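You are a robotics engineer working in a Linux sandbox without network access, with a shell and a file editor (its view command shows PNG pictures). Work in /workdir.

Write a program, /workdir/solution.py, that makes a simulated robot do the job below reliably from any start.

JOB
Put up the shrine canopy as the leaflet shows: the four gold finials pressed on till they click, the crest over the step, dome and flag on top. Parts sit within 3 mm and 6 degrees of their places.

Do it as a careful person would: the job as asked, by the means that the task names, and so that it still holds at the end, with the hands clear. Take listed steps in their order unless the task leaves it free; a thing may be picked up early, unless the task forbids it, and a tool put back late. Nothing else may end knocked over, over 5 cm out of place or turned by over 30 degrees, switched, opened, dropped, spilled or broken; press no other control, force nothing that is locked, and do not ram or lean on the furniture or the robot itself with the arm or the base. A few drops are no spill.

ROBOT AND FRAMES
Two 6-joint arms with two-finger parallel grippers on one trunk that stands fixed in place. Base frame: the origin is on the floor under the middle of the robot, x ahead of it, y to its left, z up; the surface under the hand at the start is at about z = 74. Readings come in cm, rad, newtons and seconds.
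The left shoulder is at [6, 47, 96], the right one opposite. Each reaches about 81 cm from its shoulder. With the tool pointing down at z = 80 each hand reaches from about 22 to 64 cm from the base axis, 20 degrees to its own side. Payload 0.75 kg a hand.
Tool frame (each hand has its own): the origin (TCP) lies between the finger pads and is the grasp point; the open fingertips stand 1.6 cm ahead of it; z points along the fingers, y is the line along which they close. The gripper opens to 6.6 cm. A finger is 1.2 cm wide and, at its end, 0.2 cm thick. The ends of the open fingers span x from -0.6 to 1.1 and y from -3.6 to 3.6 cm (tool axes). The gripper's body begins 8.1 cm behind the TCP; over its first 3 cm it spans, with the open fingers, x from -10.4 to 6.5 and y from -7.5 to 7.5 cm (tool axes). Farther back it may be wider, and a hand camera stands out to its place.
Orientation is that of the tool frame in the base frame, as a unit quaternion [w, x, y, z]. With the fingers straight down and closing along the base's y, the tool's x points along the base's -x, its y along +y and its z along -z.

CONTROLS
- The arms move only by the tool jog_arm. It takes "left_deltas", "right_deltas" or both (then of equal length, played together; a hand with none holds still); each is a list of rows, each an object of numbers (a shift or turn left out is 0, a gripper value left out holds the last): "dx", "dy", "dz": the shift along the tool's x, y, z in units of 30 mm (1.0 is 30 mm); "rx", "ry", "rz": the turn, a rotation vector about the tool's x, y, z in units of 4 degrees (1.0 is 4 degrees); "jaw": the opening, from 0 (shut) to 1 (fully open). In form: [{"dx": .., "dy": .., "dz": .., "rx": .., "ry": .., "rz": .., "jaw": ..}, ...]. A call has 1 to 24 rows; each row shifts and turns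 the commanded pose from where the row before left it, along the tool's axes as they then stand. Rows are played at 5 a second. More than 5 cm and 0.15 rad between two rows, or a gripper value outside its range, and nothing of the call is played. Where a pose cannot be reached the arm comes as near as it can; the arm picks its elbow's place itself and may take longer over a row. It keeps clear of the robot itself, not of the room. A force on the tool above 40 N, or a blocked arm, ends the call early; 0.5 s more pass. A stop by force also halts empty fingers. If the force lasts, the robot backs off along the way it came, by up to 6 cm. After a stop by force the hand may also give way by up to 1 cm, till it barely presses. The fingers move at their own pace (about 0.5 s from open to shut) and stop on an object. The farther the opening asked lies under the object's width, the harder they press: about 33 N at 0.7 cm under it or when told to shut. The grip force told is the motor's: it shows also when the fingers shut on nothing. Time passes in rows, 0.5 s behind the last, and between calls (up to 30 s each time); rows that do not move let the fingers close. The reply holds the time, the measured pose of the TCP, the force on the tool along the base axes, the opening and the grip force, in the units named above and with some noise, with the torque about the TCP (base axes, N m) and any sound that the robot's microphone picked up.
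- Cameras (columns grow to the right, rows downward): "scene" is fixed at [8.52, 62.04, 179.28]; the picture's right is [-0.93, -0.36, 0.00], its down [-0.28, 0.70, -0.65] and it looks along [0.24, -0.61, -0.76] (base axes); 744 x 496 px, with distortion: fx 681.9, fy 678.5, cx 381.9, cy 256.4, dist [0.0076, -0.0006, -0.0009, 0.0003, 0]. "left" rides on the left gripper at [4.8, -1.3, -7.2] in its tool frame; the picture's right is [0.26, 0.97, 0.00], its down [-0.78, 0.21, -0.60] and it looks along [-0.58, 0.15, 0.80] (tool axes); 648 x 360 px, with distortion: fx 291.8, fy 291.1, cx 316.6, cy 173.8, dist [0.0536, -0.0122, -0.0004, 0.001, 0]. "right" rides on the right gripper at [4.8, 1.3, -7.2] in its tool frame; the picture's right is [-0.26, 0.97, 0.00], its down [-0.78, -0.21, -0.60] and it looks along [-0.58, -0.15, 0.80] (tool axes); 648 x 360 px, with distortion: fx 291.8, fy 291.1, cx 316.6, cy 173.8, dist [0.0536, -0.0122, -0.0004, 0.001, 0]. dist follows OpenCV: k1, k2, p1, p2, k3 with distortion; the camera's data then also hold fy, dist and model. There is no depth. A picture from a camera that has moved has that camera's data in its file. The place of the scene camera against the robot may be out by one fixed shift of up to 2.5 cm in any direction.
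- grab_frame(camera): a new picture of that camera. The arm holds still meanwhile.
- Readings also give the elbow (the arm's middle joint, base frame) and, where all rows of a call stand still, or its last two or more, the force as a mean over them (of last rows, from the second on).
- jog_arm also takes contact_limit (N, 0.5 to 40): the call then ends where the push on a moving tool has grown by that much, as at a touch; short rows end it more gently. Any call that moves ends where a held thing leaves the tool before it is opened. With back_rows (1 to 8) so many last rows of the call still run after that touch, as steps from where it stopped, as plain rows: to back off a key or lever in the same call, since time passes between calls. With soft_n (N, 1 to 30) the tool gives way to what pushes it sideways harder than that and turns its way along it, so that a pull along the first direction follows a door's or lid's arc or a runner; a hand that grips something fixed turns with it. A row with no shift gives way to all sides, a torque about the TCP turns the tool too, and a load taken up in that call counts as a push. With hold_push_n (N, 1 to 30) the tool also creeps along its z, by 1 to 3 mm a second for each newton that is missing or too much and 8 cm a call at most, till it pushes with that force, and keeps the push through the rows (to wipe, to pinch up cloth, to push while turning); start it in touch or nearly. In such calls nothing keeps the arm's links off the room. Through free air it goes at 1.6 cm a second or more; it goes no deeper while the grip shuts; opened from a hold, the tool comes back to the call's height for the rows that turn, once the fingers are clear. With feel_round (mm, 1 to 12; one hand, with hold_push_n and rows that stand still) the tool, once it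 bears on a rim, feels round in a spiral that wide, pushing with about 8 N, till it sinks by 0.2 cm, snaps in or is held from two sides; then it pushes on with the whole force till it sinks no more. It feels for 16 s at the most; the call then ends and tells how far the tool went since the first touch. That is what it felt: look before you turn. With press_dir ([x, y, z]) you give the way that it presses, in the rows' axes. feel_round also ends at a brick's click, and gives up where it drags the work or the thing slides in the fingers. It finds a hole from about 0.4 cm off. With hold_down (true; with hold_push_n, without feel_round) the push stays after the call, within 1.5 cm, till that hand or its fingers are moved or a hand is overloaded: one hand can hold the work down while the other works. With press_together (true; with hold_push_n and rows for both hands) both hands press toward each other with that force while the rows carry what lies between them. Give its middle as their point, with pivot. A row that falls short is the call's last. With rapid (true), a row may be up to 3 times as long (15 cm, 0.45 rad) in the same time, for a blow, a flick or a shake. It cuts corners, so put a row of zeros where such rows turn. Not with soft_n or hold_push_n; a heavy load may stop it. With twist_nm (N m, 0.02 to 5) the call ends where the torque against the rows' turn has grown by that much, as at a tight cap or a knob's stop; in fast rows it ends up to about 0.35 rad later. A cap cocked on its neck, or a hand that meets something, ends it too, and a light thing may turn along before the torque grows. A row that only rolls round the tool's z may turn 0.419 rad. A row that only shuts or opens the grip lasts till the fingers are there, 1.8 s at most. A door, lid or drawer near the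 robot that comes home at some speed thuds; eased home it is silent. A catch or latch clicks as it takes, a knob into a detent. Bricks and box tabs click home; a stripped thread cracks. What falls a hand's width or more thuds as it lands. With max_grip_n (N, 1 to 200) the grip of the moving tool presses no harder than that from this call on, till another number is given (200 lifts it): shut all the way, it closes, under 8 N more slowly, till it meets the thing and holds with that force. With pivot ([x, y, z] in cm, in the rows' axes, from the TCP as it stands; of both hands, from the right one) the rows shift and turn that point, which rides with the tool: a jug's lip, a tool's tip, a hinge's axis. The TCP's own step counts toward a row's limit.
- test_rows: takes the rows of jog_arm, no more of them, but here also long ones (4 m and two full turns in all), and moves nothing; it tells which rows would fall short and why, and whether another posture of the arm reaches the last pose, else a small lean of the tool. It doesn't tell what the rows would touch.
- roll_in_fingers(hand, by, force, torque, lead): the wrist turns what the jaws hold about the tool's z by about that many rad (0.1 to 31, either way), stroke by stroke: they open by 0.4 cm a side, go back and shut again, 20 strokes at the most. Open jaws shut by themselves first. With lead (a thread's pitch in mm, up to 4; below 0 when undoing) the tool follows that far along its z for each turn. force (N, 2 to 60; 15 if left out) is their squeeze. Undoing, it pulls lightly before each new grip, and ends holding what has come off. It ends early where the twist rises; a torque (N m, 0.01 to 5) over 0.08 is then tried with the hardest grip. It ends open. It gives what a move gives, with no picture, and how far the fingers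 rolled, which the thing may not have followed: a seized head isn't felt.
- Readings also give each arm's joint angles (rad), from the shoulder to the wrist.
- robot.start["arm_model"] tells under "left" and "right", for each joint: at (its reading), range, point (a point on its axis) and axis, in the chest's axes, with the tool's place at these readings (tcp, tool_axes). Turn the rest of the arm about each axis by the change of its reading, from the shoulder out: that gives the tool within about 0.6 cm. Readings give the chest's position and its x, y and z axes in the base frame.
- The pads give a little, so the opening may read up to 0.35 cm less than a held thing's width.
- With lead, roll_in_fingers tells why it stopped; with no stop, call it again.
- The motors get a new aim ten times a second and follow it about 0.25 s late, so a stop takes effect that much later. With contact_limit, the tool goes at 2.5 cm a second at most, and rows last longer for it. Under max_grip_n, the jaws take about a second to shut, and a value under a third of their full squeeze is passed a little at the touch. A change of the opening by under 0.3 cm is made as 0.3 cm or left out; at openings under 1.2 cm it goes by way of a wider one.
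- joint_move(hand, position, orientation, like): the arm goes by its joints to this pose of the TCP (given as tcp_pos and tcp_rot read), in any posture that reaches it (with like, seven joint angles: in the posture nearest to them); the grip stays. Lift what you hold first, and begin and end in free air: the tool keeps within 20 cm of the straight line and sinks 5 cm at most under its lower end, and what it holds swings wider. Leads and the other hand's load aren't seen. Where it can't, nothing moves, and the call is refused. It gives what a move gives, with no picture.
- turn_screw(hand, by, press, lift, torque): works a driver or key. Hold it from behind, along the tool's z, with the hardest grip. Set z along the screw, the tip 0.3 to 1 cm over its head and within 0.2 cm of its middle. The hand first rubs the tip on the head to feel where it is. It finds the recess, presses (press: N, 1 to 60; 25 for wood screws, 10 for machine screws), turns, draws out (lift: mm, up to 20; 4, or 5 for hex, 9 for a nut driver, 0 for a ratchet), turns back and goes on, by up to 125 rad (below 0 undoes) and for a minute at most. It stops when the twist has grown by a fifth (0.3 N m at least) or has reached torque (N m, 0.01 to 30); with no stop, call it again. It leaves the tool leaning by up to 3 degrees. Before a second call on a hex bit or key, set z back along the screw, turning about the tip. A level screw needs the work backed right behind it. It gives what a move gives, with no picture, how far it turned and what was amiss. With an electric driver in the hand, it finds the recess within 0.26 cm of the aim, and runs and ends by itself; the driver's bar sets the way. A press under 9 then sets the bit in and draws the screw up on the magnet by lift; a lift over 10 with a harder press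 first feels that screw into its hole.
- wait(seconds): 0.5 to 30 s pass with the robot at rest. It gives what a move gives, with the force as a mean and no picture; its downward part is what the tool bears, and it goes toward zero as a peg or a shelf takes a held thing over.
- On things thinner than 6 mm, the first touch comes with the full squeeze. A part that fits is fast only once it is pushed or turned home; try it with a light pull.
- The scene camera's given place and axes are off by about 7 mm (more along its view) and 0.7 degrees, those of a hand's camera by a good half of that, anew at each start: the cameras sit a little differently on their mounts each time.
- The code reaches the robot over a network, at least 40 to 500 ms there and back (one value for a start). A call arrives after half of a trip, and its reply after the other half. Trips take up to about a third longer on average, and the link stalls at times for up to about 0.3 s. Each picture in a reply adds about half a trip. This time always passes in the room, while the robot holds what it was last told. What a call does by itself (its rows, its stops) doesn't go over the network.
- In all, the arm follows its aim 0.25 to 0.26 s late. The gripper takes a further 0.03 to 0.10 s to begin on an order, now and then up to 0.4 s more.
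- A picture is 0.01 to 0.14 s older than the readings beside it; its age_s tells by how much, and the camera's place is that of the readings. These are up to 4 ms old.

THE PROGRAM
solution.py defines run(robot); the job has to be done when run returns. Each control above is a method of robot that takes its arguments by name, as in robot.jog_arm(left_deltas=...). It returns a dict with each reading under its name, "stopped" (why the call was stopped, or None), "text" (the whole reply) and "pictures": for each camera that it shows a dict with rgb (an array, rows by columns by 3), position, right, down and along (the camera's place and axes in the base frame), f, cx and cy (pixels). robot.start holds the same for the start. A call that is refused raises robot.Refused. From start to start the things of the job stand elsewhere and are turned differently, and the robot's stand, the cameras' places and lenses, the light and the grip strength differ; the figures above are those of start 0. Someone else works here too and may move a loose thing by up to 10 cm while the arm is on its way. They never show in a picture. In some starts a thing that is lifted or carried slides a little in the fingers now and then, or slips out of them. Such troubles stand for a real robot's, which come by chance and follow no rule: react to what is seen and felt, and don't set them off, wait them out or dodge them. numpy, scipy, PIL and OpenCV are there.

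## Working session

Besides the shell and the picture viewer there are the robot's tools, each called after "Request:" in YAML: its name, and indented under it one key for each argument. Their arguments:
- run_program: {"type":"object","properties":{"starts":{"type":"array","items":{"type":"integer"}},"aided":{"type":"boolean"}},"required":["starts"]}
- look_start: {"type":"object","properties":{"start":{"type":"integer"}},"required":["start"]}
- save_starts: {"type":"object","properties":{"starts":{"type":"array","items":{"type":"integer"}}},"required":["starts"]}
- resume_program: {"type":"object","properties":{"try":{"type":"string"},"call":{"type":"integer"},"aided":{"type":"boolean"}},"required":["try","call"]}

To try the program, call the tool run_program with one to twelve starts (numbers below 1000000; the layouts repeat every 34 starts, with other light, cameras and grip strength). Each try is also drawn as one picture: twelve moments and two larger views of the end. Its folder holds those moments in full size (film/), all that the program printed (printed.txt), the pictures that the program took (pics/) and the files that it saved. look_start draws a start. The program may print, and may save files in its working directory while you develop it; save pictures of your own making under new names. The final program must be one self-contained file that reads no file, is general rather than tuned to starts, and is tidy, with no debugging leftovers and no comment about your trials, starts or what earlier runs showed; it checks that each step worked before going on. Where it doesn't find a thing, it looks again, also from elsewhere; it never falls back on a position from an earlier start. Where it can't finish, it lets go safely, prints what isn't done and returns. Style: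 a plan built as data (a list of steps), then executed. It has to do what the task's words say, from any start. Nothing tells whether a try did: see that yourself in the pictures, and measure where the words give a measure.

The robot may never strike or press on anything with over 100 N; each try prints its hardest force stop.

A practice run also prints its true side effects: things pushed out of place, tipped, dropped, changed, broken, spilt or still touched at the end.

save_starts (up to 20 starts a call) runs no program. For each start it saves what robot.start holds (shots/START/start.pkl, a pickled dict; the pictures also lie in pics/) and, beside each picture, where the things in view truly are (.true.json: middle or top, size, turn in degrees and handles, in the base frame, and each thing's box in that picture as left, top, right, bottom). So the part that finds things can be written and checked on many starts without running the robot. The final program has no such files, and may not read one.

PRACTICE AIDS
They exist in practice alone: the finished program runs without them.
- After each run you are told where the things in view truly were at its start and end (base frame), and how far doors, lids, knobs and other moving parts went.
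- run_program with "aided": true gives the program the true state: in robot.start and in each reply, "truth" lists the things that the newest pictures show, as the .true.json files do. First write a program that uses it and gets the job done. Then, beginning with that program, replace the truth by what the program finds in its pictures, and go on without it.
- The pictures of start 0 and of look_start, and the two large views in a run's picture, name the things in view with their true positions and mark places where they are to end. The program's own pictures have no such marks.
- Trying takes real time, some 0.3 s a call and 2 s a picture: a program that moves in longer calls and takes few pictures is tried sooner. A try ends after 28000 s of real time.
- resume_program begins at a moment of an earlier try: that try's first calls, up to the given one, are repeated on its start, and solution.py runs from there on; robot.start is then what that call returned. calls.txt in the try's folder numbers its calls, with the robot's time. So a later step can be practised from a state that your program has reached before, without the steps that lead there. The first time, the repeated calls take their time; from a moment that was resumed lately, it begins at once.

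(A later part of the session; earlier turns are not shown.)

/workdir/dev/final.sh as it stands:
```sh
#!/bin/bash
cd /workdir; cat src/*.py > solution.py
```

Request:
run_program:
  starts: [238,1,2,7,12,23,24,25]
  aided: true

```text
start 238: the program ran to its end; ended at 138 s after 74 calls; force stops 0; side effects: none; picture: runs/053_start238/film.png
truly, at the start (base frame, cm): canopy plinth middle [39.4, -24.2, 75.4], turned -95.0 degrees; pillar middle [44.7, 16.5, 82.4], turned -77.0 degrees; pillar middle [45.9, 11.1, 82.4], turned -77.0 degrees; pillar middle [47.2, 5.6, 82.4], turned -77.0 degrees; pillar middle [48.5, 0.2, 82.4], turned -77.0 degrees; back screen middle [53.4, 9.9, 80.7], turned -77.0 degrees; side railing middle [37.9, 12.5, 77.2], turned -77.0 degrees; side railing middle [40.6, 0.8, 77.2], turned -77.0 degrees; canopy roof middle [49.4, -51.6, 77.7], turned -94.0 degrees; dome middle [58.7, -28.1, 77.1], turned -80.0 degrees; saffron flag middle [24.1, -63.6, 74.4], turned 11.0 degrees; crest middle [34.6, -57.3, 77.6], turned -94.0 degrees; gold finial middle [30.5, 13.2, 77.7], turned -77.0 degrees; gold finial middle [31.8, 7.8, 77.7], turned -77.0 degrees; gold finial middle [33.1, 2.3, 77.7], turned -77.0 degrees; gold finial middle [34.3, -3.1, 77.7], turned -77.0 degrees
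truly, at the end (base frame, cm): canopy plinth middle [39.4, -24.2, 75.4], turned -95.0 degrees; pillar middle [44.7, 16.5, 82.4], turned -77.0 degrees; pillar middle [45.9, 11.1, 82.4], turned -77.0 degrees; pillar middle [47.2, 5.6, 82.4], turned -77.0 degrees; pillar middle [48.5, 0.2, 82.4], turned -77.0 degrees; back screen middle [53.4, 9.9, 80.7], turned -77.0 degrees; side railing middle [37.9, 12.5, 77.2], turned -77.0 degrees; side railing middle [40.6, 0.8, 77.2], turned -77.0 degrees; canopy roof middle [49.4, -51.6, 77.7], turned -94.0 degrees; dome middle [58.7, -28.1, 77.1], turned -80.0 degrees; saffron flag middle [24.1, -63.6, 74.4], turned 11.0 degrees; crest middle [34.6, -57.3, 77.6], turned -94.0 degrees; gold finial middle [30.5, 13.2, 77.7], turned -77.0 degrees; gold finial middle [31.8, 7.8, 77.7], turned -77.0 degrees; gold finial middle [33.1, 2.3, 77.7], turned -77.0 degrees; gold finial middle [34.3, -3.1, 77.7], turned -77.0 degrees
located [ 93 112] -95
254/254(2s) 242/242(3s) 244/263(2s) 239/292(3s) 275/279(2s) 247/267(2s) | plinth [ 38.75 -24.19] -95
The shrine canopy is up.

start 1: the program ran to its end; ended at 152 s after 75 calls; force stops 0; side effects: none; picture: runs/053_start1/film.png
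truly, at the start (base frame, cm): canopy plinth middle [55.8, -10.7, 75.4], turned -65.0 degrees; pillar middle [55.9, 31.0, 82.4], turned -89.0 degrees; pillar middle [56.0, 25.4, 82.4], turned -89.0 degrees; pillar middle [56.1, 19.8, 82.4], turned -89.0 degrees; pillar middle [56.2, 14.2, 82.4], turned -89.0 degrees; back screen middle [63.1, 22.7, 80.7], turned -89.0 degrees; side railing middle [48.5, 28.5, 77.2], turned -89.0 degrees; side railing middle [48.6, 16.5, 77.2], turned -89.0 degrees; canopy roof middle [58.9, -38.8, 77.7], turned -84.0 degrees; dome middle [43.7, -32.3, 77.9], turned -84.0 degrees; saffron flag middle [33.1, -31.3, 74.5], turned -99.0 degrees; crest middle [45.2, -46.8, 77.6], turned -84.0 degrees; gold finial middle [41.4, 30.8, 77.7], turned -89.0 degrees; gold finial middle [41.5, 25.2, 77.7], turned -89.0 degrees; gold finial middle [41.6, 19.6, 77.7], turned -89.0 degrees; gold finial middle [41.7, 14.0, 77.7], turned -89.0 degrees
truly, at the end (base frame, cm): canopy plinth middle [55.8, -10.7, 75.4], turned -65.0 degrees; pillar middle [55.9, 31.0, 82.4], turned -89.0 degrees; pillar middle [56.0, 25.4, 82.4], turned -89.0 degrees; pillar middle [56.1, 19.8, 82.4], turned -89.0 degrees; pillar middle [56.2, 14.2, 82.4], turned -89.0 degrees; back screen middle [63.1, 22.7, 80.7], turned -89.0 degrees; side railing middle [48.5, 28.5, 77.2], turned -89.0 degrees; side railing middle [48.6, 16.5, 77.2], turned -89.0 degrees; canopy roof middle [58.9, -38.8, 77.7], turned -84.0 degrees; dome middle [43.7, -32.3, 77.9], turned -84.0 degrees; saffron flag middle [33.1, -31.3, 74.5], turned -99.0 degrees; crest middle [45.2, -46.8, 77.6], turned -84.0 degrees; gold finial middle [41.4, 30.8, 77.7], turned -89.0 degrees; gold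 finial middle [41.5, 25.2, 77.7], turned -89.0 degrees; gold finial middle [41.6, 19.6, 77.7], turned -89.0 degrees; gold finial middle [41.7, 14.0, 77.7], turned -89.0 degrees
located [74 78] -64
forced [63 70] 26
88/296->275/284(5s) 222/253(3s) 296/301(2s) 267/275(3s) 293/307(2s) 299/328(2s) | plinth [ 55.62 -10.61] -65
The shrine canopy is up.

start 2: the program ran to its end; ended at 144 s after 75 calls; force stops 0; side effects: none; picture: runs/053_start2/film.png
truly, at the start (base frame, cm): canopy plinth middle [50.5, -2.8, 75.4], turned -93.0 degrees; pillar middle [56.8, 34.5, 82.4], turned -93.0 degrees; pillar middle [56.5, 28.9, 82.4], turned -93.0 degrees; pillar middle [56.3, 23.3, 82.4], turned -93.0 degrees; pillar middle [56.1, 17.7, 82.4], turned -93.0 degrees; back screen middle [63.4, 25.8, 80.7], turned -93.0 degrees; side railing middle [49.2, 32.4, 77.2], turned -93.0 degrees; side railing middle [48.7, 20.4, 77.2], turned -93.0 degrees; canopy roof middle [58.4, -33.2, 77.7], turned -98.0 degrees; dome middle [31.9, -24.7, 76.5], turned -171.0 degrees; saffron flag middle [34.3, -11.2, 74.4], turned -55.0 degrees; crest middle [43.1, -37.6, 77.6], turned -98.0 degrees; gold finial middle [42.3, 35.1, 77.7], turned -93.0 degrees; gold finial middle [42.1, 29.5, 77.7], turned -93.0 degrees; gold finial middle [41.8, 23.9, 77.7], turned -93.0 degrees; gold finial middle [41.6, 18.3, 77.7], turned -93.0 degrees
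truly, at the end (base frame, cm): canopy plinth middle [50.5, -2.8, 75.4], turned -93.0 degrees; pillar middle [56.8, 34.5, 82.4], turned -93.0 degrees; pillar middle [56.5, 28.9, 82.4], turned -93.0 degrees; pillar middle [56.3, 23.3, 82.4], turned -93.0 degrees; pillar middle [56.1, 17.7, 82.4], turned -93.0 degrees; back screen middle [63.4, 25.8, 80.7], turned -93.0 degrees; side railing middle [49.2, 32.4, 77.2], turned -93.0 degrees; side railing middle [48.7, 20.4, 77.2], turned -93.0 degrees; canopy roof middle [58.4, -33.2, 77.7], turned -98.0 degrees; dome middle [31.9, -24.7, 76.5], turned -171.0 degrees; saffron flag middle [34.3, -11.2, 74.4], turned -55.0 degrees; crest middle [43.1, -37.6, 77.6], turned -98.0 degrees; gold finial middle [42.3, 35.1, 77.7], turned -93.0 degrees; gold finial middle [42.1, 29.5, 77.7], turned -93.0 degrees; gold finial middle [41.8, 23.9, 77.7], turned -93.0 degrees; gold finial middle [41.6, 18.3, 77.7], turned -93.0 degrees
located [230 237] -93
forced [112 255] 176
115/263->269/279(3s) 296/330(3s) 305/306(2s) 302/302(2s) 302/339(2s) 194/194(2s) | plinth [50.4  -3.27] -94
The shrine canopy is up.

start 7: the program ran to its end; ended at 198 s after 79 calls; force stops 0; side effects: none; picture: runs/053_start7/film.png
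truly, at the start (base frame, cm): canopy plinth middle [54.5, -20.3, 75.4], turned -91.0 degrees; pillar middle [56.6, 12.8, 82.4], turned -89.0 degrees; pillar middle [56.7, 7.2, 82.4], turned -89.0 degrees; pillar middle [56.8, 1.6, 82.4], turned -89.0 degrees; pillar middle [56.9, -4.0, 82.4], turned -89.0 degrees; back screen middle [63.8, 4.6, 80.7], turned -89.0 degrees; side railing middle [49.2, 10.3, 77.2], turned -89.0 degrees; side railing middle [49.4, -1.7, 77.2], turned -89.0 degrees; canopy roof middle [57.7, -53.0, 77.7], turned -85.0 degrees; dome middle [39.8, -24.3, 77.1], turned 150.0 degrees; saffron flag middle [36.8, -61.8, 74.4], turned -40.0 degrees; crest middle [43.8, -60.9, 77.6], turned -85.0 degrees; gold finial middle [42.1, 12.6, 77.7], turned -89.0 degrees; gold finial middle [42.2, 7.0, 77.7], turned -89.0 degrees; gold finial middle [42.3, 1.4, 77.7], turned -89.0 degrees; gold finial middle [42.4, -4.2, 77.7], turned -89.0 degrees
truly, at the end (base frame, cm): canopy plinth middle [54.5, -20.3, 75.4], turned -91.0 degrees; pillar middle [56.6, 12.8, 82.4], turned -89.0 degrees; pillar middle [56.7, 7.2, 82.4], turned -89.0 degrees; pillar middle [56.8, 1.6, 82.4], turned -89.0 degrees; pillar middle [56.9, -4.0, 82.4], turned -89.0 degrees; back screen middle [63.8, 4.6, 80.7], turned -89.0 degrees; side railing middle [49.2, 10.3, 77.2], turned -89.0 degrees; side railing middle [49.4, -1.7, 77.2], turned -89.0 degrees; canopy roof middle [57.7, -53.0, 77.7], turned -85.0 degrees; dome middle [39.8, -24.3, 77.1], turned 150.0 degrees; saffron flag middle [36.8, -61.8, 74.4], turned -40.0 degrees; gold finial middle [42.1, 12.6, 77.7], turned -89.0 degrees; gold finial middle [42.2, 7.0, 77.7], turned -89.0 degrees; gold finial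 middle [42.3, 1.4, 77.7], turned -89.0 degrees; gold finial middle [42.4, -4.2, 77.7], turned -89.0 degrees; roof board middle [52.7, -53.4, 75.0], turned -85.0 degrees
located [170 186] -94
forced [102 190] -5
60/200->123/125(3s) 229/252(4s) 269/271(2s) 272/303(2s) 268/300(3s) 256/294(3s) | plinth [ 54.99 -20.72] -91
The shrine canopy is up.

start 12: the program ran to its end; ended at 178 s after 80 calls; force stops 0; side effects: none; picture: runs/053_start12/film.png
truly, at the start (base frame, cm): canopy plinth middle [57.5, -18.3, 75.4], turned -103.0 degrees; pillar middle [62.2, 17.3, 82.4], turned -99.0 degrees; pillar middle [61.3, 11.8, 82.4], turned -99.0 degrees; pillar middle [60.4, 6.3, 82.4], turned -99.0 degrees; pillar middle [59.5, 0.7, 82.4], turned -99.0 degrees; back screen middle [67.8, 7.9, 80.7], turned -99.0 degrees; side railing middle [54.4, 16.2, 77.2], turned -99.0 degrees; side railing middle [52.5, 4.3, 77.2], turned -99.0 degrees; canopy roof middle [63.4, -47.1, 77.7], turned -88.0 degrees; dome middle [40.4, -25.4, 77.1], turned 162.0 degrees; saffron flag middle [38.6, -52.7, 74.4], turned 32.0 degrees; crest middle [49.1, -54.1, 77.6], turned -88.0 degrees; gold finial middle [47.9, 19.6, 77.7], turned -99.0 degrees; gold finial middle [47.0, 14.1, 77.7], turned -99.0 degrees; gold finial middle [46.1, 8.6, 77.7], turned -99.0 degrees; gold finial middle [45.2, 3.1, 77.7], turned -99.0 degrees
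truly, at the end (base frame, cm): canopy plinth middle [57.5, -18.3, 75.4], turned -103.0 degrees; pillar middle [62.2, 17.3, 82.4], turned -99.0 degrees; pillar middle [61.3, 11.8, 82.4], turned -99.0 degrees; pillar middle [60.4, 6.3, 82.4], turned -99.0 degrees; pillar middle [59.5, 0.7, 82.4], turned -99.0 degrees; back screen middle [67.8, 7.9, 80.7], turned -99.0 degrees; side railing middle [54.4, 16.2, 77.2], turned -99.0 degrees; side railing middle [52.5, 4.3, 77.2], turned -99.0 degrees; canopy roof middle [63.4, -47.1, 77.7], turned -88.0 degrees; dome middle [40.4, -25.4, 77.1], turned 162.0 degrees; saffron flag middle [38.6, -52.7, 74.4], turned 32.0 degrees; crest middle [49.1, -54.1, 77.6], turned -88.0 degrees; gold finial middle [47.9, 19.6, 77.7], turned -99.0 degrees; gold finial middle [47.0, 14.1, 77.7], turned -99.0 degrees; gold finial middle [46.1, 8.6, 77.7], turned -99.0 degrees; gold finial middle [45.2, 3.1, 77.7], turned -99.0 degrees
located [163 171] -104
forced [ 67 164] 166
91/249->235/240(3s) 206/209(2s) 249/272(2s) 244/296(2s) 285/315(3s) 210/239(3s) | plinth [ 57.52 -19.27] -104
The shrine canopy is up.

start 23: the program ran to its end; ended at 153 s after 75 calls; force stops 0; side effects: none; picture: runs/053_start23/film.png
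truly, at the start (base frame, cm): canopy plinth middle [50.0, -31.4, 75.4], turned -78.0 degrees; pillar middle [52.0, 9.1, 82.4], turned -88.0 degrees; pillar middle [52.2, 3.5, 82.4], turned -88.0 degrees; pillar middle [52.4, -2.1, 82.4], turned -88.0 degrees; pillar middle [52.6, -7.7, 82.4], turned -88.0 degrees; back screen middle [59.3, 0.9, 80.7], turned -88.0 degrees; side railing middle [44.6, 6.4, 77.2], turned -88.0 degrees; side railing middle [45.0, -5.6, 77.2], turned -88.0 degrees; canopy roof middle [51.4, -57.0, 77.7], turned -89.0 degrees; dome middle [33.0, -31.6, 77.1], turned 11.0 degrees; saffron flag middle [30.2, -40.7, 74.4], turned -165.0 degrees; crest middle [37.1, -63.9, 77.6], turned -89.0 degrees; gold finial middle [37.5, 8.5, 77.7], turned -88.0 degrees; gold finial middle [37.7, 2.9, 77.7], turned -88.0 degrees; gold finial middle [37.9, -2.7, 77.7], turned -88.0 degrees; gold finial middle [38.1, -8.3, 77.7], turned -88.0 degrees
truly, at the end (base frame, cm): canopy plinth middle [50.0, -31.4, 75.4], turned -78.0 degrees; pillar middle [52.0, 9.1, 82.4], turned -88.0 degrees; pillar middle [52.2, 3.5, 82.4], turned -88.0 degrees; pillar middle [52.4, -2.1, 82.4], turned -88.0 degrees; pillar middle [52.6, -7.7, 82.4], turned -88.0 degrees; back screen middle [59.3, 0.9, 80.7], turned -88.0 degrees; side railing middle [44.6, 6.4, 77.2], turned -88.0 degrees; side railing middle [45.0, -5.6, 77.2], turned -88.0 degrees; canopy roof middle [51.4, -57.0, 77.7], turned -89.0 degrees; dome middle [33.0, -31.6, 77.1], turned 11.0 degrees; saffron flag middle [30.2, -40.7, 74.4], turned -165.0 degrees; crest middle [37.1, -63.9, 77.6], turned -89.0 degrees; gold finial middle [37.5, 8.5, 77.7], turned -88.0 degrees; gold finial middle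 [37.7, 2.9, 77.7], turned -88.0 degrees; gold finial middle [37.9, -2.7, 77.7], turned -88.0 degrees; gold finial middle [38.1, -8.3, 77.7], turned -88.0 degrees
located [ 97 102] -81
forced [66 80] 10
44/219->186/204(3s) 174/179(2s) 234/282(3s) 205/240(3s) 246/261(3s) 237/266(3s) | plinth [ 49.91 -31.89] -79
The shrine canopy is up.

start 24: the program ran to its end; ended at 141 s after 76 calls; force stops 0; side effects: none; picture: runs/053_start24/film.png
truly, at the start (base frame, cm): canopy plinth middle [51.0, -12.0, 75.4], turned -61.0 degrees; pillar middle [51.6, 24.4, 82.4], turned -92.0 degrees; pillar middle [51.4, 18.8, 82.4], turned -92.0 degrees; pillar middle [51.2, 13.2, 82.4], turned -92.0 degrees; pillar middle [50.9, 7.6, 82.4], turned -92.0 degrees; back screen middle [58.3, 15.7, 80.7], turned -92.0 degrees; side railing middle [44.1, 22.3, 77.2], turned -92.0 degrees; side railing middle [43.5, 10.3, 77.2], turned -92.0 degrees; canopy roof middle [53.3, -43.9, 77.7], turned -78.0 degrees; dome middle [33.0, -16.1, 77.1], turned 128.0 degrees; saffron flag middle [31.3, -52.3, 74.4], turned -69.0 degrees; crest middle [40.6, -53.5, 77.6], turned -78.0 degrees; gold finial middle [37.2, 25.0, 77.7], turned -92.0 degrees; gold finial middle [36.9, 19.4, 77.7], turned -92.0 degrees; gold finial middle [36.7, 13.8, 77.7], turned -92.0 degrees; gold finial middle [36.4, 8.2, 77.7], turned -92.0 degrees
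truly, at the end (base frame, cm): canopy plinth middle [51.0, -12.0, 75.4], turned -61.0 degrees; pillar middle [51.6, 24.4, 82.4], turned -92.0 degrees; pillar middle [51.4, 18.8, 82.4], turned -92.0 degrees; pillar middle [51.2, 13.2, 82.4], turned -92.0 degrees; pillar middle [50.9, 7.6, 82.4], turned -92.0 degrees; back screen middle [58.3, 15.7, 80.7], turned -92.0 degrees; side railing middle [44.1, 22.3, 77.2], turned -92.0 degrees; side railing middle [43.5, 10.3, 77.2], turned -92.0 degrees; canopy roof middle [53.3, -43.9, 77.7], turned -78.0 degrees; dome middle [33.0, -16.1, 77.1], turned 128.0 degrees; saffron flag middle [31.3, -52.3, 74.4], turned -69.0 degrees; gold finial middle [36.9, 19.4, 77.7], turned -92.0 degrees; gold finial middle [36.7, 13.8, 77.7], turned -92.0 degrees; gold finial middle [36.4, 8.2, 77.7], turned -92.0 degrees; roof board middle [48.4, -45.0, 75.0], turned -78.0 degrees; pillar board middle [47.3, 16.2, 75.3], turned -92.0 degrees
located [210 222] -62
forced [ 94 222] -152
98/295->267/289(4s) 290/294(3s) 214/286(3s) 153/185(2s) 255/285(3s) 216/239(3s) | plinth [ 51.28 -12.62] -62
The shrine canopy is up.

start 25: the program ran to its end; ended at 154 s after 79 calls; force stops 0; side effects: none; picture: runs/053_start25/film.png
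truly, at the start (base frame, cm): canopy plinth middle [50.4, -18.8, 75.4], turned -121.0 degrees; pillar middle [51.5, 18.3, 82.4], turned -91.0 degrees; pillar middle [51.4, 12.7, 82.4], turned -91.0 degrees; pillar middle [51.3, 7.1, 82.4], turned -91.0 degrees; pillar middle [51.3, 1.5, 82.4], turned -91.0 degrees; back screen middle [58.4, 9.8, 80.7], turned -91.0 degrees; side railing middle [43.9, 16.0, 77.2], turned -91.0 degrees; side railing middle [43.8, 4.0, 77.2], turned -91.0 degrees; canopy roof middle [52.7, -49.5, 77.7], turned -93.0 degrees; dome middle [32.8, -31.0, 77.1], turned -169.0 degrees; crest middle [37.9, -55.4, 77.6], turned -93.0 degrees; gold finial middle [37.0, 18.5, 77.7], turned -91.0 degrees; gold finial middle [36.9, 12.9, 77.7], turned -91.0 degrees; gold finial middle [36.8, 7.3, 77.7], turned -91.0 degrees; gold finial middle [36.8, 1.7, 77.7], turned -91.0 degrees; pillar board middle [47.4, 9.9, 75.3], turned -91.0 degrees
truly, at the end (base frame, cm): canopy plinth middle [50.4, -18.8, 75.4], turned -121.0 degrees; pillar middle [51.5, 18.3, 82.4], turned -91.0 degrees; pillar middle [51.4, 12.7, 82.4], turned -91.0 degrees; pillar middle [51.3, 7.1, 82.4], turned -91.0 degrees; pillar middle [51.3, 1.5, 82.4], turned -91.0 degrees; back screen middle [58.4, 9.8, 80.7], turned -91.0 degrees; side railing middle [43.9, 16.0, 77.2], turned -91.0 degrees; side railing middle [43.8, 4.0, 77.2], turned -91.0 degrees; canopy roof middle [52.7, -49.5, 77.7], turned -93.0 degrees; dome middle [32.8, -31.0, 77.1], turned -169.0 degrees; saffron flag middle [32.8, -42.8, 75.2], turned 25.0 degrees; crest middle [37.9, -55.4, 77.6], turned -93.0 degrees; gold finial middle [37.0, 18.5, 77.7], turned -91.0 degrees; gold finial middle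 [36.9, 12.9, 77.7], turned -91.0 degrees; gold finial middle [36.8, 7.3, 77.7], turned -91.0 degrees; gold finial middle [36.8, 1.7, 77.7], turned -91.0 degrees
located [183 204] -121
forced [115 178] -31
41/231->217/224(3s) 280/281(2s) 260/285(4s) 257/285(3s) 309/327(3s) 283/316(3s) | plinth [ 50.07 -18.92] -121
The shrine canopy is up.
```

```bash
cd /workdir && bash dev/final.sh && awk 'length>120' solution.py | wc -l && grep -c -i -E "harness|truth|test hook" solution.py; diff tmp/final_D.py solution.py; cp solution.py tmp/final_E.py && rm -rf tmp/src_054 && cp -r src tmp/src_054
```

```text
0
0
963c963,964
<         "plinth": (turn(2, np.array([180 * DEG])), spread(0.3, 0.02, 0.05, 2)),
---
>         "plinth": (np.array([shift(x, y, 0) @ turn(2, quarters * 90 * DEG) for quarters in range(4)
>                              for x, y in product((0, -1.5, 1.5), repeat=2)]), spread(0.4, 0.02, 0.05, 3)),
```

Request:
run_program:
  starts: [244,245,246,247,248,249,250,251,252,253,254,272]

```text
start 244: the program ran to its end; ended at 1406 s after 1045 calls; force stops 0; side effects: none; picture: runs/054_start244/film.png
truly, at the start (base frame, cm): canopy plinth middle [51.2, 2.8, 75.4], turned -90.0 degrees; pillar middle [51.4, 38.6, 82.4], turned -92.0 degrees; pillar middle [51.2, 33.0, 82.4], turned -92.0 degrees; pillar middle [51.0, 27.4, 82.4], turned -92.0 degrees; pillar middle [50.8, 21.8, 82.4], turned -92.0 degrees; back screen middle [58.1, 29.9, 80.7], turned -92.0 degrees; side railing middle [43.8, 36.5, 77.2], turned -92.0 degrees; side railing middle [43.4, 24.5, 77.2], turned -92.0 degrees; canopy roof middle [53.1, -26.5, 77.7], turned -90.0 degrees; dome middle [41.2, -6.3, 76.5], turned -100.0 degrees; saffron flag middle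 [32.3, 12.2, 74.4], turned 55.0 degrees; crest middle [38.7, -33.3, 77.6], turned -90.0 degrees; gold finial middle [36.9, 39.1, 77.7], turned -92.0 degrees; gold finial middle [36.7, 33.6, 77.7], turned -92.0 degrees; gold finial middle [36.5, 28.0, 77.7], turned -92.0 degrees; gold finial middle [36.3, 22.4, 77.7], turned -92.0 degrees
truly, at the end (base frame, cm): canopy plinth middle [36.1, 0.3, 75.4], turned -89.0 degrees; pillar middle [42.7, 7.8, 83.2], turned -165.0 degrees; pillar middle [31.1, -7.2, 83.2], turned -114.0 degrees; pillar middle [31.0, 7.6, 83.2], turned -136.0 degrees; pillar middle [43.0, -7.0, 83.2], turned -148.0 degrees; back screen middle [42.9, 0.4, 81.5], turned -89.0 degrees; side railing middle [36.8, 7.7, 78.0], turned 1.0 degrees; side railing middle [37.1, -7.0, 78.0], turned -179.0 degrees; canopy roof middle [36.9, 0.3, 90.7], turned -89.0 degrees; dome middle [37.0, 0.3, 94.3], turned 110.0 degrees; saffron flag middle [37.0, -1.1, 99.4], turned -91.0 degrees; crest middle [30.1, 0.1, 91.6], turned -89.0 degrees; gold finial middle [42.7, 7.8, 91.7], turned -133.0 degrees; gold finial middle [31.0, 7.5, 91.7], turned -119.0 degrees; gold finial middle [43.0, -7.0, 91.7], turned 136.0 degrees; gold finial middle [31.1, -7.1, 91.7], turned -164.0 degrees
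The shrine canopy is up.

start 245: the program ran to its end; ended at 2031 s after 1136 calls; force stops 0; side effects: none; picture: runs/054_start245/film.png
truly, at the start (base frame, cm): canopy plinth middle [54.5, -20.3, 75.4], turned -91.0 degrees; pillar middle [56.6, 12.8, 82.4], turned -89.0 degrees; pillar middle [56.7, 7.2, 82.4], turned -89.0 degrees; pillar middle [56.8, 1.6, 82.4], turned -89.0 degrees; pillar middle [56.9, -4.0, 82.4], turned -89.0 degrees; back screen middle [63.8, 4.6, 80.7], turned -89.0 degrees; side railing middle [49.2, 10.3, 77.2], turned -89.0 degrees; side railing middle [49.4, -1.7, 77.2], turned -89.0 degrees; canopy roof middle [57.7, -53.0, 77.7], turned -85.0 degrees; dome middle [39.8, -24.3, 77.1], turned 150.0 degrees; saffron flag middle [36.8, -61.8, 74.4], turned -40.0 degrees; crest middle [43.8, -60.9, 77.6], turned -85.0 degrees; gold finial middle [42.1, 12.6, 77.7], turned -89.0 degrees; gold finial middle [42.2, 7.0, 77.7], turned -89.0 degrees; gold finial middle [42.3, 1.4, 77.7], turned -89.0 degrees; gold finial middle [42.4, -4.2, 77.7], turned -89.0 degrees
truly, at the end (base frame, cm): canopy plinth middle [40.7, -20.0, 75.4], turned -90.0 degrees; pillar middle [35.7, -12.6, 83.2], turned -119.0 degrees; pillar middle [35.7, -27.4, 83.2], turned -91.0 degrees; pillar middle [47.5, -12.5, 83.2], turned -16.0 degrees; pillar middle [47.5, -27.4, 83.2], turned -75.0 degrees; back screen middle [47.5, -20.0, 81.5], turned -90.0 degrees; side railing middle [41.7, -12.6, 78.0], turned 180.0 degrees; side railing middle [41.6, -27.4, 78.0], turned -180.0 degrees; canopy roof middle [41.7, -20.0, 90.7], turned -90.0 degrees; dome middle [41.6, -20.0, 94.3], turned 143.0 degrees; saffron flag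 middle [41.7, -21.4, 99.4], turned -90.0 degrees; crest middle [34.9, -20.0, 91.6], turned -89.0 degrees; gold finial middle [35.7, -12.6, 91.7], turned 152.0 degrees; gold finial middle [47.5, -12.5, 91.7], turned -103.0 degrees; gold finial middle [35.7, -27.4, 91.7], turned -119.0 degrees; gold finial middle [47.5, -27.4, 91.7], turned -105.0 degrees
The shrine canopy is up.

start 246: the program ran to its end; ended at 1389 s after 1039 calls; force stops 0; side effects: none; picture: runs/054_start246/film.png
truly, at the start (base frame, cm): canopy plinth middle [56.0, -8.6, 75.4], turned -88.0 degrees; pillar middle [56.6, 26.7, 82.4], turned -96.0 degrees; pillar middle [56.1, 21.1, 82.4], turned -96.0 degrees; pillar middle [55.5, 15.6, 82.4], turned -96.0 degrees; pillar middle [54.9, 10.0, 82.4], turned -96.0 degrees; back screen middle [62.7, 17.7, 80.7], turned -96.0 degrees; side railing middle [48.9, 25.1, 77.2], turned -96.0 degrees; side railing middle [47.7, 13.1, 77.2], turned -96.0 degrees; canopy roof middle [55.8, -37.9, 77.7], turned -93.0 degrees; dome middle [35.7, -7.8, 77.1], turned -102.0 degrees; saffron flag middle [39.6, -19.6, 74.4], turned 109.0 degrees; crest middle [41.1, -43.9, 77.6], turned -93.0 degrees; gold finial middle [42.2, 28.2, 77.7], turned -96.0 degrees; gold finial middle [41.6, 22.6, 77.7], turned -96.0 degrees; gold finial middle [41.1, 17.0, 77.7], turned -96.0 degrees; gold finial middle [40.5, 11.4, 77.7], turned -96.0 degrees
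truly, at the end (base frame, cm): canopy plinth middle [39.5, -4.7, 75.4], turned -91.0 degrees; pillar middle [46.4, 2.6, 83.2], turned -119.0 degrees; pillar middle [34.4, -12.1, 83.2], turned -134.0 degrees; pillar middle [34.6, 2.7, 83.2], turned -121.0 degrees; pillar middle [46.2, -12.2, 83.2], turned -149.0 degrees; back screen middle [46.3, -4.8, 81.5], turned -91.0 degrees; side railing middle [40.3, -12.1, 78.0], turned 179.0 degrees; side railing middle [40.5, 2.7, 78.0], turned 179.0 degrees; canopy roof middle [40.5, -4.7, 90.7], turned -91.0 degrees; dome middle [40.4, -4.8, 94.3], turned -97.0 degrees; saffron flag middle [40.4, -6.2, 99.4], turned -89.0 degrees; crest middle [33.7, -4.6, 91.6], turned -90.0 degrees; gold finial middle [46.3, -12.2, 91.7], turned 30.0 degrees; gold finial middle [34.6, 2.7, 91.7], turned -121.0 degrees; gold finial middle [46.4, 2.6, 91.7], turned -91.0 degrees; gold finial middle [34.4, -12.1, 91.7], turned -45.0 degrees
The shrine canopy is up.

start 247: the program ran to its end; ended at 1483 s after 1037 calls; force stops 0; side effects: none; picture: runs/054_start247/film.png
truly, at the start (base frame, cm): canopy plinth middle [48.9, -11.8, 75.4], turned -99.0 degrees; pillar middle [52.2, 28.6, 82.4], turned -87.0 degrees; pillar middle [52.4, 23.0, 82.4], turned -87.0 degrees; pillar middle [52.7, 17.4, 82.4], turned -87.0 degrees; pillar middle [53.0, 11.8, 82.4], turned -87.0 degrees; back screen middle [59.6, 20.6, 80.7], turned -87.0 degrees; side railing middle [44.8, 25.8, 77.2], turned -87.0 degrees; side railing middle [45.4, 13.8, 77.2], turned -87.0 degrees; canopy roof middle [53.9, -39.1, 77.7], turned -97.0 degrees; dome middle [32.1, -17.4, 77.1], turned -125.0 degrees; saffron flag middle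 [34.6, -4.1, 74.4], turned 10.0 degrees; crest middle [38.6, -43.8, 77.6], turned -97.0 degrees; gold finial middle [37.7, 27.8, 77.7], turned -87.0 degrees; gold finial middle [38.0, 22.2, 77.7], turned -87.0 degrees; gold finial middle [38.3, 16.6, 77.7], turned -87.0 degrees; gold finial middle [38.5, 11.1, 77.7], turned -87.0 degrees
truly, at the end (base frame, cm): canopy plinth middle [37.1, -4.8, 75.4], turned -91.0 degrees; pillar middle [44.0, 2.5, 83.2], turned -121.0 degrees; pillar middle [32.0, -12.2, 83.2], turned -136.0 degrees; pillar middle [32.2, 2.7, 83.2], turned -120.0 degrees; pillar middle [43.7, -12.4, 83.2], turned -167.0 degrees; back screen middle [43.8, -4.9, 81.5], turned -91.0 degrees; side railing middle [37.9, -12.2, 78.0], turned 179.0 degrees; side railing middle [38.1, 2.6, 78.0], turned 179.0 degrees; canopy roof middle [38.0, -4.9, 90.7], turned -91.0 degrees; dome middle [38.0, -4.8, 94.3], turned -111.0 degrees; saffron flag middle [38.0, -6.3, 99.4], turned -90.0 degrees; crest middle [31.2, -4.8, 91.6], turned -91.0 degrees; gold finial middle [43.7, -12.3, 91.7], turned 60.0 degrees; gold finial middle [32.0, -12.2, 91.7], turned -1.0 degrees; gold finial middle [44.0, 2.5, 91.7], turned -121.0 degrees; gold finial middle [32.2, 2.7, 91.7], turned -106.0 degrees
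The shrine canopy is up.

start 248: the program ran to its end; ended at 1619 s after 1040 calls; force stops 0; side effects: none; picture: runs/054_start248/film.png
truly, at the start (base frame, cm): canopy plinth middle [57.5, 1.5, 75.4], turned -102.0 degrees; pillar middle [61.1, 40.4, 82.4], turned -87.0 degrees; pillar middle [61.4, 34.8, 82.4], turned -87.0 degrees; pillar middle [61.7, 29.2, 82.4], turned -87.0 degrees; pillar middle [61.9, 23.6, 82.4], turned -87.0 degrees; back screen middle [68.5, 32.3, 80.7], turned -87.0 degrees; side railing middle [53.8, 37.6, 77.2], turned -87.0 degrees; side railing middle [54.3, 25.6, 77.2], turned -87.0 degrees; canopy roof middle [62.0, -26.5, 77.7], turned -90.0 degrees; dome middle [43.1, -49.2, 77.1], turned -109.0 degrees; saffron flag middle [42.6, 0.5, 74.4], turned -22.0 degrees; crest middle [47.5, -33.1, 77.6], turned -90.0 degrees; gold finial middle [46.7, 39.7, 77.7], turned -87.0 degrees; gold finial middle [46.9, 34.1, 77.7], turned -87.0 degrees; gold finial middle [47.2, 28.5, 77.7], turned -87.0 degrees; gold finial middle [47.4, 22.9, 77.7], turned -87.0 degrees
truly, at the end (base frame, cm): canopy plinth middle [45.7, 0.2, 75.4], turned -88.0 degrees; pillar middle [52.2, 7.8, 83.2], turned -103.0 degrees; pillar middle [41.0, -7.4, 83.2], turned -132.0 degrees; pillar middle [40.5, 7.4, 83.2], turned -119.0 degrees; pillar middle [52.7, -7.1, 83.2], turned -132.0 degrees; back screen middle [52.5, 0.4, 81.5], turned -88.0 degrees; side railing middle [46.8, -7.2, 78.0], turned -178.0 degrees; side railing middle [46.3, 7.6, 78.0], turned -178.0 degrees; canopy roof middle [46.6, 0.2, 90.7], turned -88.0 degrees; dome middle [46.6, 0.3, 94.3], turned 36.0 degrees; saffron flag middle [46.6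, -1.1, 99.5], turned -89.0 degrees; crest middle [39.8, -0.1, 91.6], turned -88.0 degrees; gold finial middle [52.7, -7.1, 91.7], turned 31.0 degrees; gold finial middle [40.5, 7.3, 91.7], turned -133.0 degrees; gold finial middle [52.2, 7.8, 91.7], turned -74.0 degrees; gold finial middle [41.0, -7.4, 91.7], turned 166.0 degrees
The shrine canopy is up.

start 249: the program ran to its end; ended at 1465 s after 1007 calls; force stops 0; side effects: none; picture: runs/054_start249/film.png
truly, at the start (base frame, cm): canopy plinth middle [49.7, -5.8, 75.4], turned -68.0 degrees; pillar middle [53.6, 33.3, 82.4], turned -100.0 degrees; pillar middle [52.7, 27.8, 82.4], turned -100.0 degrees; pillar middle [51.7, 22.3, 82.4], turned -100.0 degrees; pillar middle [50.8, 16.8, 82.4], turned -100.0 degrees; back screen middle [59.1, 23.9, 80.7], turned -100.0 degrees; side railing middle [45.8, 32.2, 77.2], turned -100.0 degrees; side railing middle [43.8, 20.4, 77.2], turned -100.0 degrees; canopy roof middle [53.7, -33.1, 77.7], turned -94.0 degrees; dome middle [32.3, -11.1, 77.1], turned 175.0 degrees; saffron flag middle [28.0, -24.7, 74.4], turned 92.0 degrees; crest middle [38.8, -38.7, 77.6], turned -94.0 degrees; gold finial middle [39.3, 35.7, 77.7], turned -100.0 degrees; gold finial middle [38.4, 30.2, 77.7], turned -100.0 degrees; gold finial middle [37.4, 24.7, 77.7], turned -100.0 degrees; gold finial middle [36.5, 19.2, 77.7], turned -100.0 degrees
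truly, at the end (base frame, cm): canopy plinth middle [37.0, 0.3, 75.4], turned -90.0 degrees; pillar middle [43.8, 7.7, 83.2], turned -149.0 degrees; pillar middle [32.0, -7.0, 83.2], turned -120.0 degrees; pillar middle [32.0, 7.8, 83.2], turned -135.0 degrees; pillar middle [43.8, -7.1, 83.2], turned -147.0 degrees; back screen middle [43.8, 0.3, 81.5], turned -91.0 degrees; side railing middle [37.8, -7.1, 78.0], turned 0.0 degrees; side railing middle [38.0, 7.7, 78.0], turned 180.0 degrees; canopy roof middle [37.9, 0.3, 90.7], turned -90.0 degrees; dome middle [37.8, 0.3, 94.3], turned 176.0 degrees; saffron flag middle [37.9, -1.2, 99.4], turned -89.0 degrees; crest middle [31.0, 0.4, 91.6], turned -90.0 degrees; gold finial middle [43.8, -7.1, 91.7], turned 45.0 degrees; gold finial middle [43.8, 7.7, 91.7], turned -166.0 degrees; gold finial middle [32.0, 7.8, 91.7], turned -119.0 degrees; gold finial middle [32.0, -7.0, 91.7], turned -149.0 degrees
The shrine canopy is up.

start 250: the program ran to its end; ended at 2392 s after 1433 calls; force stops 0; side effects: none; picture: runs/054_start250/film.png
truly, at the start (base frame, cm): canopy plinth middle [57.5, -18.3, 75.4], turned -103.0 degrees; pillar middle [62.2, 17.3, 82.4], turned -99.0 degrees; pillar middle [61.3, 11.8, 82.4], turned -99.0 degrees; pillar middle [60.4, 6.3, 82.4], turned -99.0 degrees; pillar middle [59.5, 0.7, 82.4], turned -99.0 degrees; back screen middle [67.8, 7.9, 80.7], turned -99.0 degrees; side railing middle [54.4, 16.2, 77.2], turned -99.0 degrees; side railing middle [52.5, 4.3, 77.2], turned -99.0 degrees; canopy roof middle [63.4, -47.1, 77.7], turned -88.0 degrees; dome middle [40.4, -25.4, 77.1], turned 162.0 degrees; saffron flag middle [38.6, -52.7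, 74.4], turned 32.0 degrees; crest middle [49.1, -54.1, 77.6], turned -88.0 degrees; gold finial middle [47.9, 19.6, 77.7], turned -99.0 degrees; gold finial middle [47.0, 14.1, 77.7], turned -99.0 degrees; gold finial middle [46.1, 8.6, 77.7], turned -99.0 degrees; gold finial middle [45.2, 3.1, 77.7], turned -99.0 degrees
truly, at the end (base frame, cm): canopy plinth middle [44.7, -16.6, 75.4], turned -89.0 degrees; pillar middle [59.6, 19.1, 82.4], turned -98.0 degrees; pillar middle [58.8, 13.5, 82.4], turned -98.0 degrees; pillar middle [58.0, 8.0, 82.4], turned -98.0 degrees; side railing middle [51.8, 17.8, 77.2], turned -98.0 degrees; side railing middle [50.2, 5.9, 77.2], turned -98.0 degrees; canopy roof middle [63.4, -47.1, 77.7], turned -88.0 degrees; saffron flag middle [50.7, -70.5, 74.4], turned -108.0 degrees; crest middle [49.1, -54.1, 77.6], turned -88.0 degrees; gold finial middle [45.3, 21.1, 77.7], turned -98.0 degrees; gold finial middle [44.5, 15.6, 77.7], turned -98.0 degrees; gold finial middle [43.7, 10.0, 77.7], turned -98.0 degrees; gold finial middle [42.9, 4.5, 77.7], turned -98.0 degrees
get the dome out of the way: the roof tray is not where it was
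draw the plinth within reach: the plinth is not where it was
get the flag out of the way: the flag is nowhere to be seen
bring the screen within reach: the railing is not where it was
draw the plinth within reach: the plinth is not where it was
back screen: the screen has moved
draw the plinth within reach: the plinth is not where it was
bring the screen within reach: the railing is not where it was
draw the plinth within reach: the plinth is not where it was
back screen: the screen has moved
bring the screen within reach: the railing is not where it was
back screen: the screen has moved
bring the screen within reach: the railing has moved
bring the screen within reach: the parts tray is not where it was
back screen: the screen has moved
bring the screen within reach: the railing has moved
back screen: the screen has moved
bring the screen within reach: the railing has moved
back screen: the screen has moved
bring the screen within reach: the railing has moved
Not done: bring the screen within reach, back screen, put the tray back, right railing, left railing, back right pillar, back left pillar, front right pillar, front left pillar, see that the screen is still upright, roof, back right finial, press the back right finial home, front right finial, press the front right finial home, back left finial, press the back left finial home, front left finial, press the front left finial home, crest, see that the finials are still down, dome, flag, point the flag, look the shrine over, stand back

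start 251: the program ran to its end; ended at 1390 s after 1022 calls; force stops 0; side effects: none; picture: runs/054_start251/film.png
truly, at the start (base frame, cm): canopy plinth middle [51.1, -11.3, 75.4], turned -91.0 degrees; pillar middle [53.7, 22.7, 82.4], turned -101.0 degrees; pillar middle [52.7, 17.2, 82.4], turned -101.0 degrees; pillar middle [51.6, 11.7, 82.4], turned -101.0 degrees; pillar middle [50.5, 6.2, 82.4], turned -101.0 degrees; back screen middle [59.0, 13.1, 80.7], turned -101.0 degrees; side railing middle [45.9, 21.7, 77.2], turned -101.0 degrees; side railing middle [43.6, 10.0, 77.2], turned -101.0 degrees; canopy roof middle [53.2, -43.5, 77.7], turned -98.0 degrees; dome middle [39.9, -33.6, 77.9], turned -98.0 degrees; saffron flag middle [33.9, -14.2, 74.4], turned -155.0 degrees; crest middle [37.9, -48.1, 77.6], turned -98.0 degrees; gold finial middle [39.5, 25.4, 77.7], turned -101.0 degrees; gold finial middle [38.4, 19.9, 77.7], turned -101.0 degrees; gold finial middle [37.4, 14.4, 77.7], turned -101.0 degrees; gold finial middle [36.3, 8.9, 77.7], turned -101.0 degrees
truly, at the end (base frame, cm): canopy plinth middle [36.6, -8.1, 75.4], turned -92.0 degrees; pillar middle [43.6, -0.9, 83.2], turned -135.0 degrees; pillar middle [31.8, -0.5, 83.2], turned -139.0 degrees; pillar middle [31.4, -15.3, 83.2], turned -167.0 degrees; pillar middle [43.1, -15.7, 83.2], turned 146.0 degrees; back screen middle [43.4, -8.3, 81.5], turned -92.0 degrees; side railing middle [37.2, -15.5, 78.0], turned 179.0 degrees; side railing middle [37.7, -0.7, 78.0], turned 178.0 degrees; canopy roof middle [37.4, -8.2, 90.7], turned -91.0 degrees; dome middle [37.4, -8.1, 94.3], turned -85.0 degrees; saffron flag middle [37.4, -9.6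, 99.4], turned -89.0 degrees; crest middle [30.6, -8.0, 91.6], turned -91.0 degrees; gold finial middle [31.4, -15.3, 91.7], turned -150.0 degrees; gold finial middle [31.8, -0.5, 91.7], turned -105.0 degrees; gold finial middle [43.6, -0.9, 91.7], turned -121.0 degrees; gold finial middle [43.1, -15.7, 91.7], turned -122.0 degrees
The shrine canopy is up.

start 252: the program ran to its end; ended at 1362 s after 1004 calls; force stops 0; side effects: none; picture: runs/054_start252/film.png
truly, at the start (base frame, cm): canopy plinth middle [50.7, -20.5, 75.4], turned -88.0 degrees; pillar middle [51.0, 21.4, 82.4], turned -81.0 degrees; pillar middle [51.9, 15.9, 82.4], turned -81.0 degrees; pillar middle [52.7, 10.4, 82.4], turned -81.0 degrees; pillar middle [53.6, 4.8, 82.4], turned -81.0 degrees; back screen middle [59.2, 14.2, 80.7], turned -81.0 degrees; side railing middle [44.0, 17.9, 77.2], turned -81.0 degrees; side railing middle [45.8, 6.0, 77.2], turned -81.0 degrees; canopy roof middle [53.8, -49.9, 77.7], turned -99.0 degrees; dome middle [33.0, -23.2, 77.1], turned -84.0 degrees; saffron flag middle [27.4, -62.3, 74.5], turned -88.0 degrees; crest middle [38.4, -54.1, 77.6], turned -99.0 degrees; gold finial middle [36.7, 19.2, 77.7], turned -81.0 degrees; gold finial middle [37.5, 13.7, 77.7], turned -81.0 degrees; gold finial middle [38.4, 8.1, 77.7], turned -81.0 degrees; gold finial middle [39.3, 2.6, 77.7], turned -81.0 degrees
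truly, at the end (base frame, cm): canopy plinth middle [37.1, -12.9, 75.4], turned -91.0 degrees; pillar middle [44.0, -5.6, 83.2], turned -121.0 degrees; pillar middle [32.1, -20.3, 83.2], turned -137.0 degrees; pillar middle [32.1, -5.5, 83.2], turned -106.0 degrees; pillar middle [43.8, -20.4, 83.2], turned 148.0 degrees; back screen middle [43.9, -13.1, 81.5], turned -91.0 degrees; side railing middle [38.1, -5.6, 78.0], turned -1.0 degrees; side railing middle [37.9, -20.3, 78.0], turned 179.0 degrees; canopy roof middle [38.0, -12.9, 90.7], turned -91.0 degrees; dome middle [38.0, -12.9, 94.3], turned -66.0 degrees; saffron flag middle [38.0, -14.3, 99.4], turned -89.0 degrees; crest middle [31.2, -12.9, 91.6], turned -90.0 degrees; gold finial middle [32.1, -5.5, 91.7], turned -135.0 degrees; gold finial middle [32.1, -20.3, 91.7], turned 120.0 degrees; gold finial middle [43.8, -20.4, 91.7], turned -62.0 degrees; gold finial middle [44.0, -5.6, 91.7], turned -59.0 degrees
front right finial: the right arm cannot follow a straight line there
The shrine canopy is up.

start 253: the program ran to its end; ended at 1473 s after 1052 calls; force stops 0; side effects: none; picture: runs/054_start253/film.png
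truly, at the start (base frame, cm): canopy plinth middle [54.8, -5.0, 75.4], turned -87.0 degrees; pillar middle [55.0, 31.2, 82.4], turned -82.0 degrees; pillar middle [55.8, 25.7, 82.4], turned -82.0 degrees; pillar middle [56.7, 20.1, 82.4], turned -82.0 degrees; pillar middle [57.5, 14.6, 82.4], turned -82.0 degrees; back screen middle [63.2, 23.9, 80.7], turned -82.0 degrees; side railing middle [47.9, 27.8, 77.2], turned -82.0 degrees; side railing middle [49.7, 15.9, 77.2], turned -82.0 degrees; canopy roof middle [58.7, -37.9, 77.7], turned -95.0 degrees; dome middle [57.8, -19.6, 77.1], turned -180.0 degrees; saffron flag middle [38.7, -18.0, 74.4], turned 163.0 degrees; crest middle [43.7, -43.2, 77.6], turned -95.0 degrees; gold finial middle [40.7, 29.1, 77.7], turned -82.0 degrees; gold finial middle [41.5, 23.6, 77.7], turned -82.0 degrees; gold finial middle [42.3, 18.0, 77.7], turned -82.0 degrees; gold finial middle [43.1, 12.5, 77.7], turned -82.0 degrees
truly, at the end (base frame, cm): canopy plinth middle [41.3, -2.9, 75.4], turned -91.0 degrees; pillar middle [48.2, 4.4, 83.2], turned -118.0 degrees; pillar middle [36.2, -10.3, 83.2], turned -120.0 degrees; pillar middle [36.5, 4.6, 83.2], turned -119.0 degrees; pillar middle [48.1, -10.4, 83.2], turned -150.0 degrees; back screen middle [48.1, -3.0, 81.5], turned -91.0 degrees; side railing middle [42.2, -10.3, 78.0], turned 179.0 degrees; side railing middle [42.3, 4.5, 78.0], turned 179.0 degrees; canopy roof middle [42.2, -2.9, 90.7], turned -90.0 degrees; dome middle [42.2, -2.8, 94.3], turned -159.0 degrees; saffron flag middle [42.2, -4.2, 99.4], turned -89.0 degrees; crest middle [35.4, -2.8, 91.6], turned -90.0 degrees; gold finial middle [48.1, -10.4, 91.7], turned 60.0 degrees; gold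 finial middle [36.5, 4.6, 91.7], turned -104.0 degrees; gold finial middle [48.2, 4.4, 91.7], turned -76.0 degrees; gold finial middle [36.2, -10.3, 91.7], turned -61.0 degrees
The shrine canopy is up.

start 254: the program ran to its end; ended at 1573 s after 997 calls; force stops 0; side effects: none; picture: runs/054_start254/film.png
truly, at the start (base frame, cm): canopy plinth middle [50.0, -3.2, 75.4], turned -88.0 degrees; pillar middle [51.8, 34.6, 82.4], turned -90.0 degrees; pillar middle [51.8, 29.0, 82.4], turned -90.0 degrees; pillar middle [51.8, 23.4, 82.4], turned -90.0 degrees; pillar middle [51.8, 17.8, 82.4], turned -90.0 degrees; back screen middle [58.8, 26.2, 80.7], turned -90.0 degrees; side railing middle [44.3, 32.2, 77.2], turned -90.0 degrees; side railing middle [44.3, 20.2, 77.2], turned -90.0 degrees; canopy roof middle [49.7, -31.5, 77.7], turned -80.0 degrees; dome middle [32.5, -5.9, 77.1], turned -28.0 degrees; saffron flag middle [31.6, -17.3, 74.4], turned -41.0 degrees; crest middle [36.5, -40.5, 77.6], turned -80.0 degrees; gold finial middle [37.3, 34.7, 77.7], turned -90.0 degrees; gold finial middle [37.3, 29.1, 77.7], turned -90.0 degrees; gold finial middle [37.3, 23.5, 77.7], turned -90.0 degrees; gold finial middle [37.3, 17.9, 77.7], turned -90.0 degrees
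truly, at the end (base frame, cm): canopy plinth middle [34.5, 0.1, 75.4], turned -91.0 degrees; pillar middle [41.4, 7.4, 83.2], turned -136.0 degrees; pillar middle [41.3, -7.4, 83.2], turned -164.0 degrees; pillar middle [29.5, -7.2, 83.2], turned -120.0 degrees; pillar middle [29.7, 7.6, 83.2], turned -122.0 degrees; back screen middle [41.3, 0.1, 81.5], turned -91.0 degrees; side railing middle [35.4, -7.3, 78.0], turned -1.0 degrees; side railing middle [35.6, 7.5, 78.0], turned 179.0 degrees; canopy roof middle [35.5, 0.1, 90.7], turned -91.0 degrees; dome middle [35.5, 0.1, 94.3], turned -49.0 degrees; saffron flag middle [35.5, -1.3, 99.4], turned -92.0 degrees; crest middle [28.7, 0.3, 91.6], turned -91.0 degrees; gold finial middle [41.3, -7.4, 91.7], turned -16.0 degrees; gold finial middle [41.4, 7.4, 91.7], turned -109.0 degrees; gold finial middle [29.7, 7.6, 91.7], turned -120.0 degrees; gold finial middle [29.5, -7.2, 91.7], turned -75.0 degrees
The shrine canopy is up.

start 272: the program ran to its end; ended at 1516 s after 1212 calls; force stops 0; side effects: none; picture: runs/054_start272/film.png
truly, at the start (base frame, cm): canopy plinth middle [39.4, -24.2, 75.4], turned -95.0 degrees; pillar middle [44.7, 16.5, 82.4], turned -77.0 degrees; pillar middle [45.9, 11.1, 82.4], turned -77.0 degrees; pillar middle [47.2, 5.6, 82.4], turned -77.0 degrees; pillar middle [48.5, 0.2, 82.4], turned -77.0 degrees; back screen middle [53.4, 9.9, 80.7], turned -77.0 degrees; side railing middle [37.9, 12.5, 77.2], turned -77.0 degrees; side railing middle [40.6, 0.8, 77.2], turned -77.0 degrees; canopy roof middle [49.4, -51.6, 77.7], turned -94.0 degrees; dome middle [58.7, -28.1, 77.1], turned -80.0 degrees; saffron flag middle [24.1, -63.6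, 74.4], turned 11.0 degrees; crest middle [34.6, -57.3, 77.6], turned -94.0 degrees; gold finial middle [30.5, 13.2, 77.7], turned -77.0 degrees; gold finial middle [31.8, 7.8, 77.7], turned -77.0 degrees; gold finial middle [33.1, 2.3, 77.7], turned -77.0 degrees; gold finial middle [34.3, -3.1, 77.7], turned -77.0 degrees
truly, at the end (base frame, cm): canopy plinth middle [32.7, -18.9, 75.4], turned -91.0 degrees; pillar middle [27.9, -11.4, 83.2], turned -140.0 degrees; pillar middle [27.6, -26.2, 83.2], turned 138.0 degrees; pillar middle [39.7, -11.6, 83.2], turned -62.0 degrees; pillar middle [39.4, -26.5, 83.2], turned -46.0 degrees; back screen middle [39.5, -19.0, 81.5], turned -91.0 degrees; side railing middle [33.8, -11.5, 78.0], turned 179.0 degrees; side railing middle [33.4, -26.3, 78.0], turned 179.0 degrees; canopy roof middle [33.7, -18.9, 90.7], turned -91.0 degrees; dome middle [33.7, -19.0, 94.3], turned -53.0 degrees; saffron flag middle [33.7, -20.4, 99.4], turned -90.0 degrees; crest middle [26.9, -18.8, 91.6], turned -91.0 degrees; gold finial middle [27.9, -11.4, 91.7], turned -76.0 degrees; gold finial middle [39.7, -11.6, 91.7], turned -106.0 degrees; gold finial middle [39.4, -26.5, 91.7], turned -121.0 degrees; gold finial middle [27.6, -26.2, 91.7], turned -166.0 degrees
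flag: the flag does not go in
The shrine canopy is up.
```

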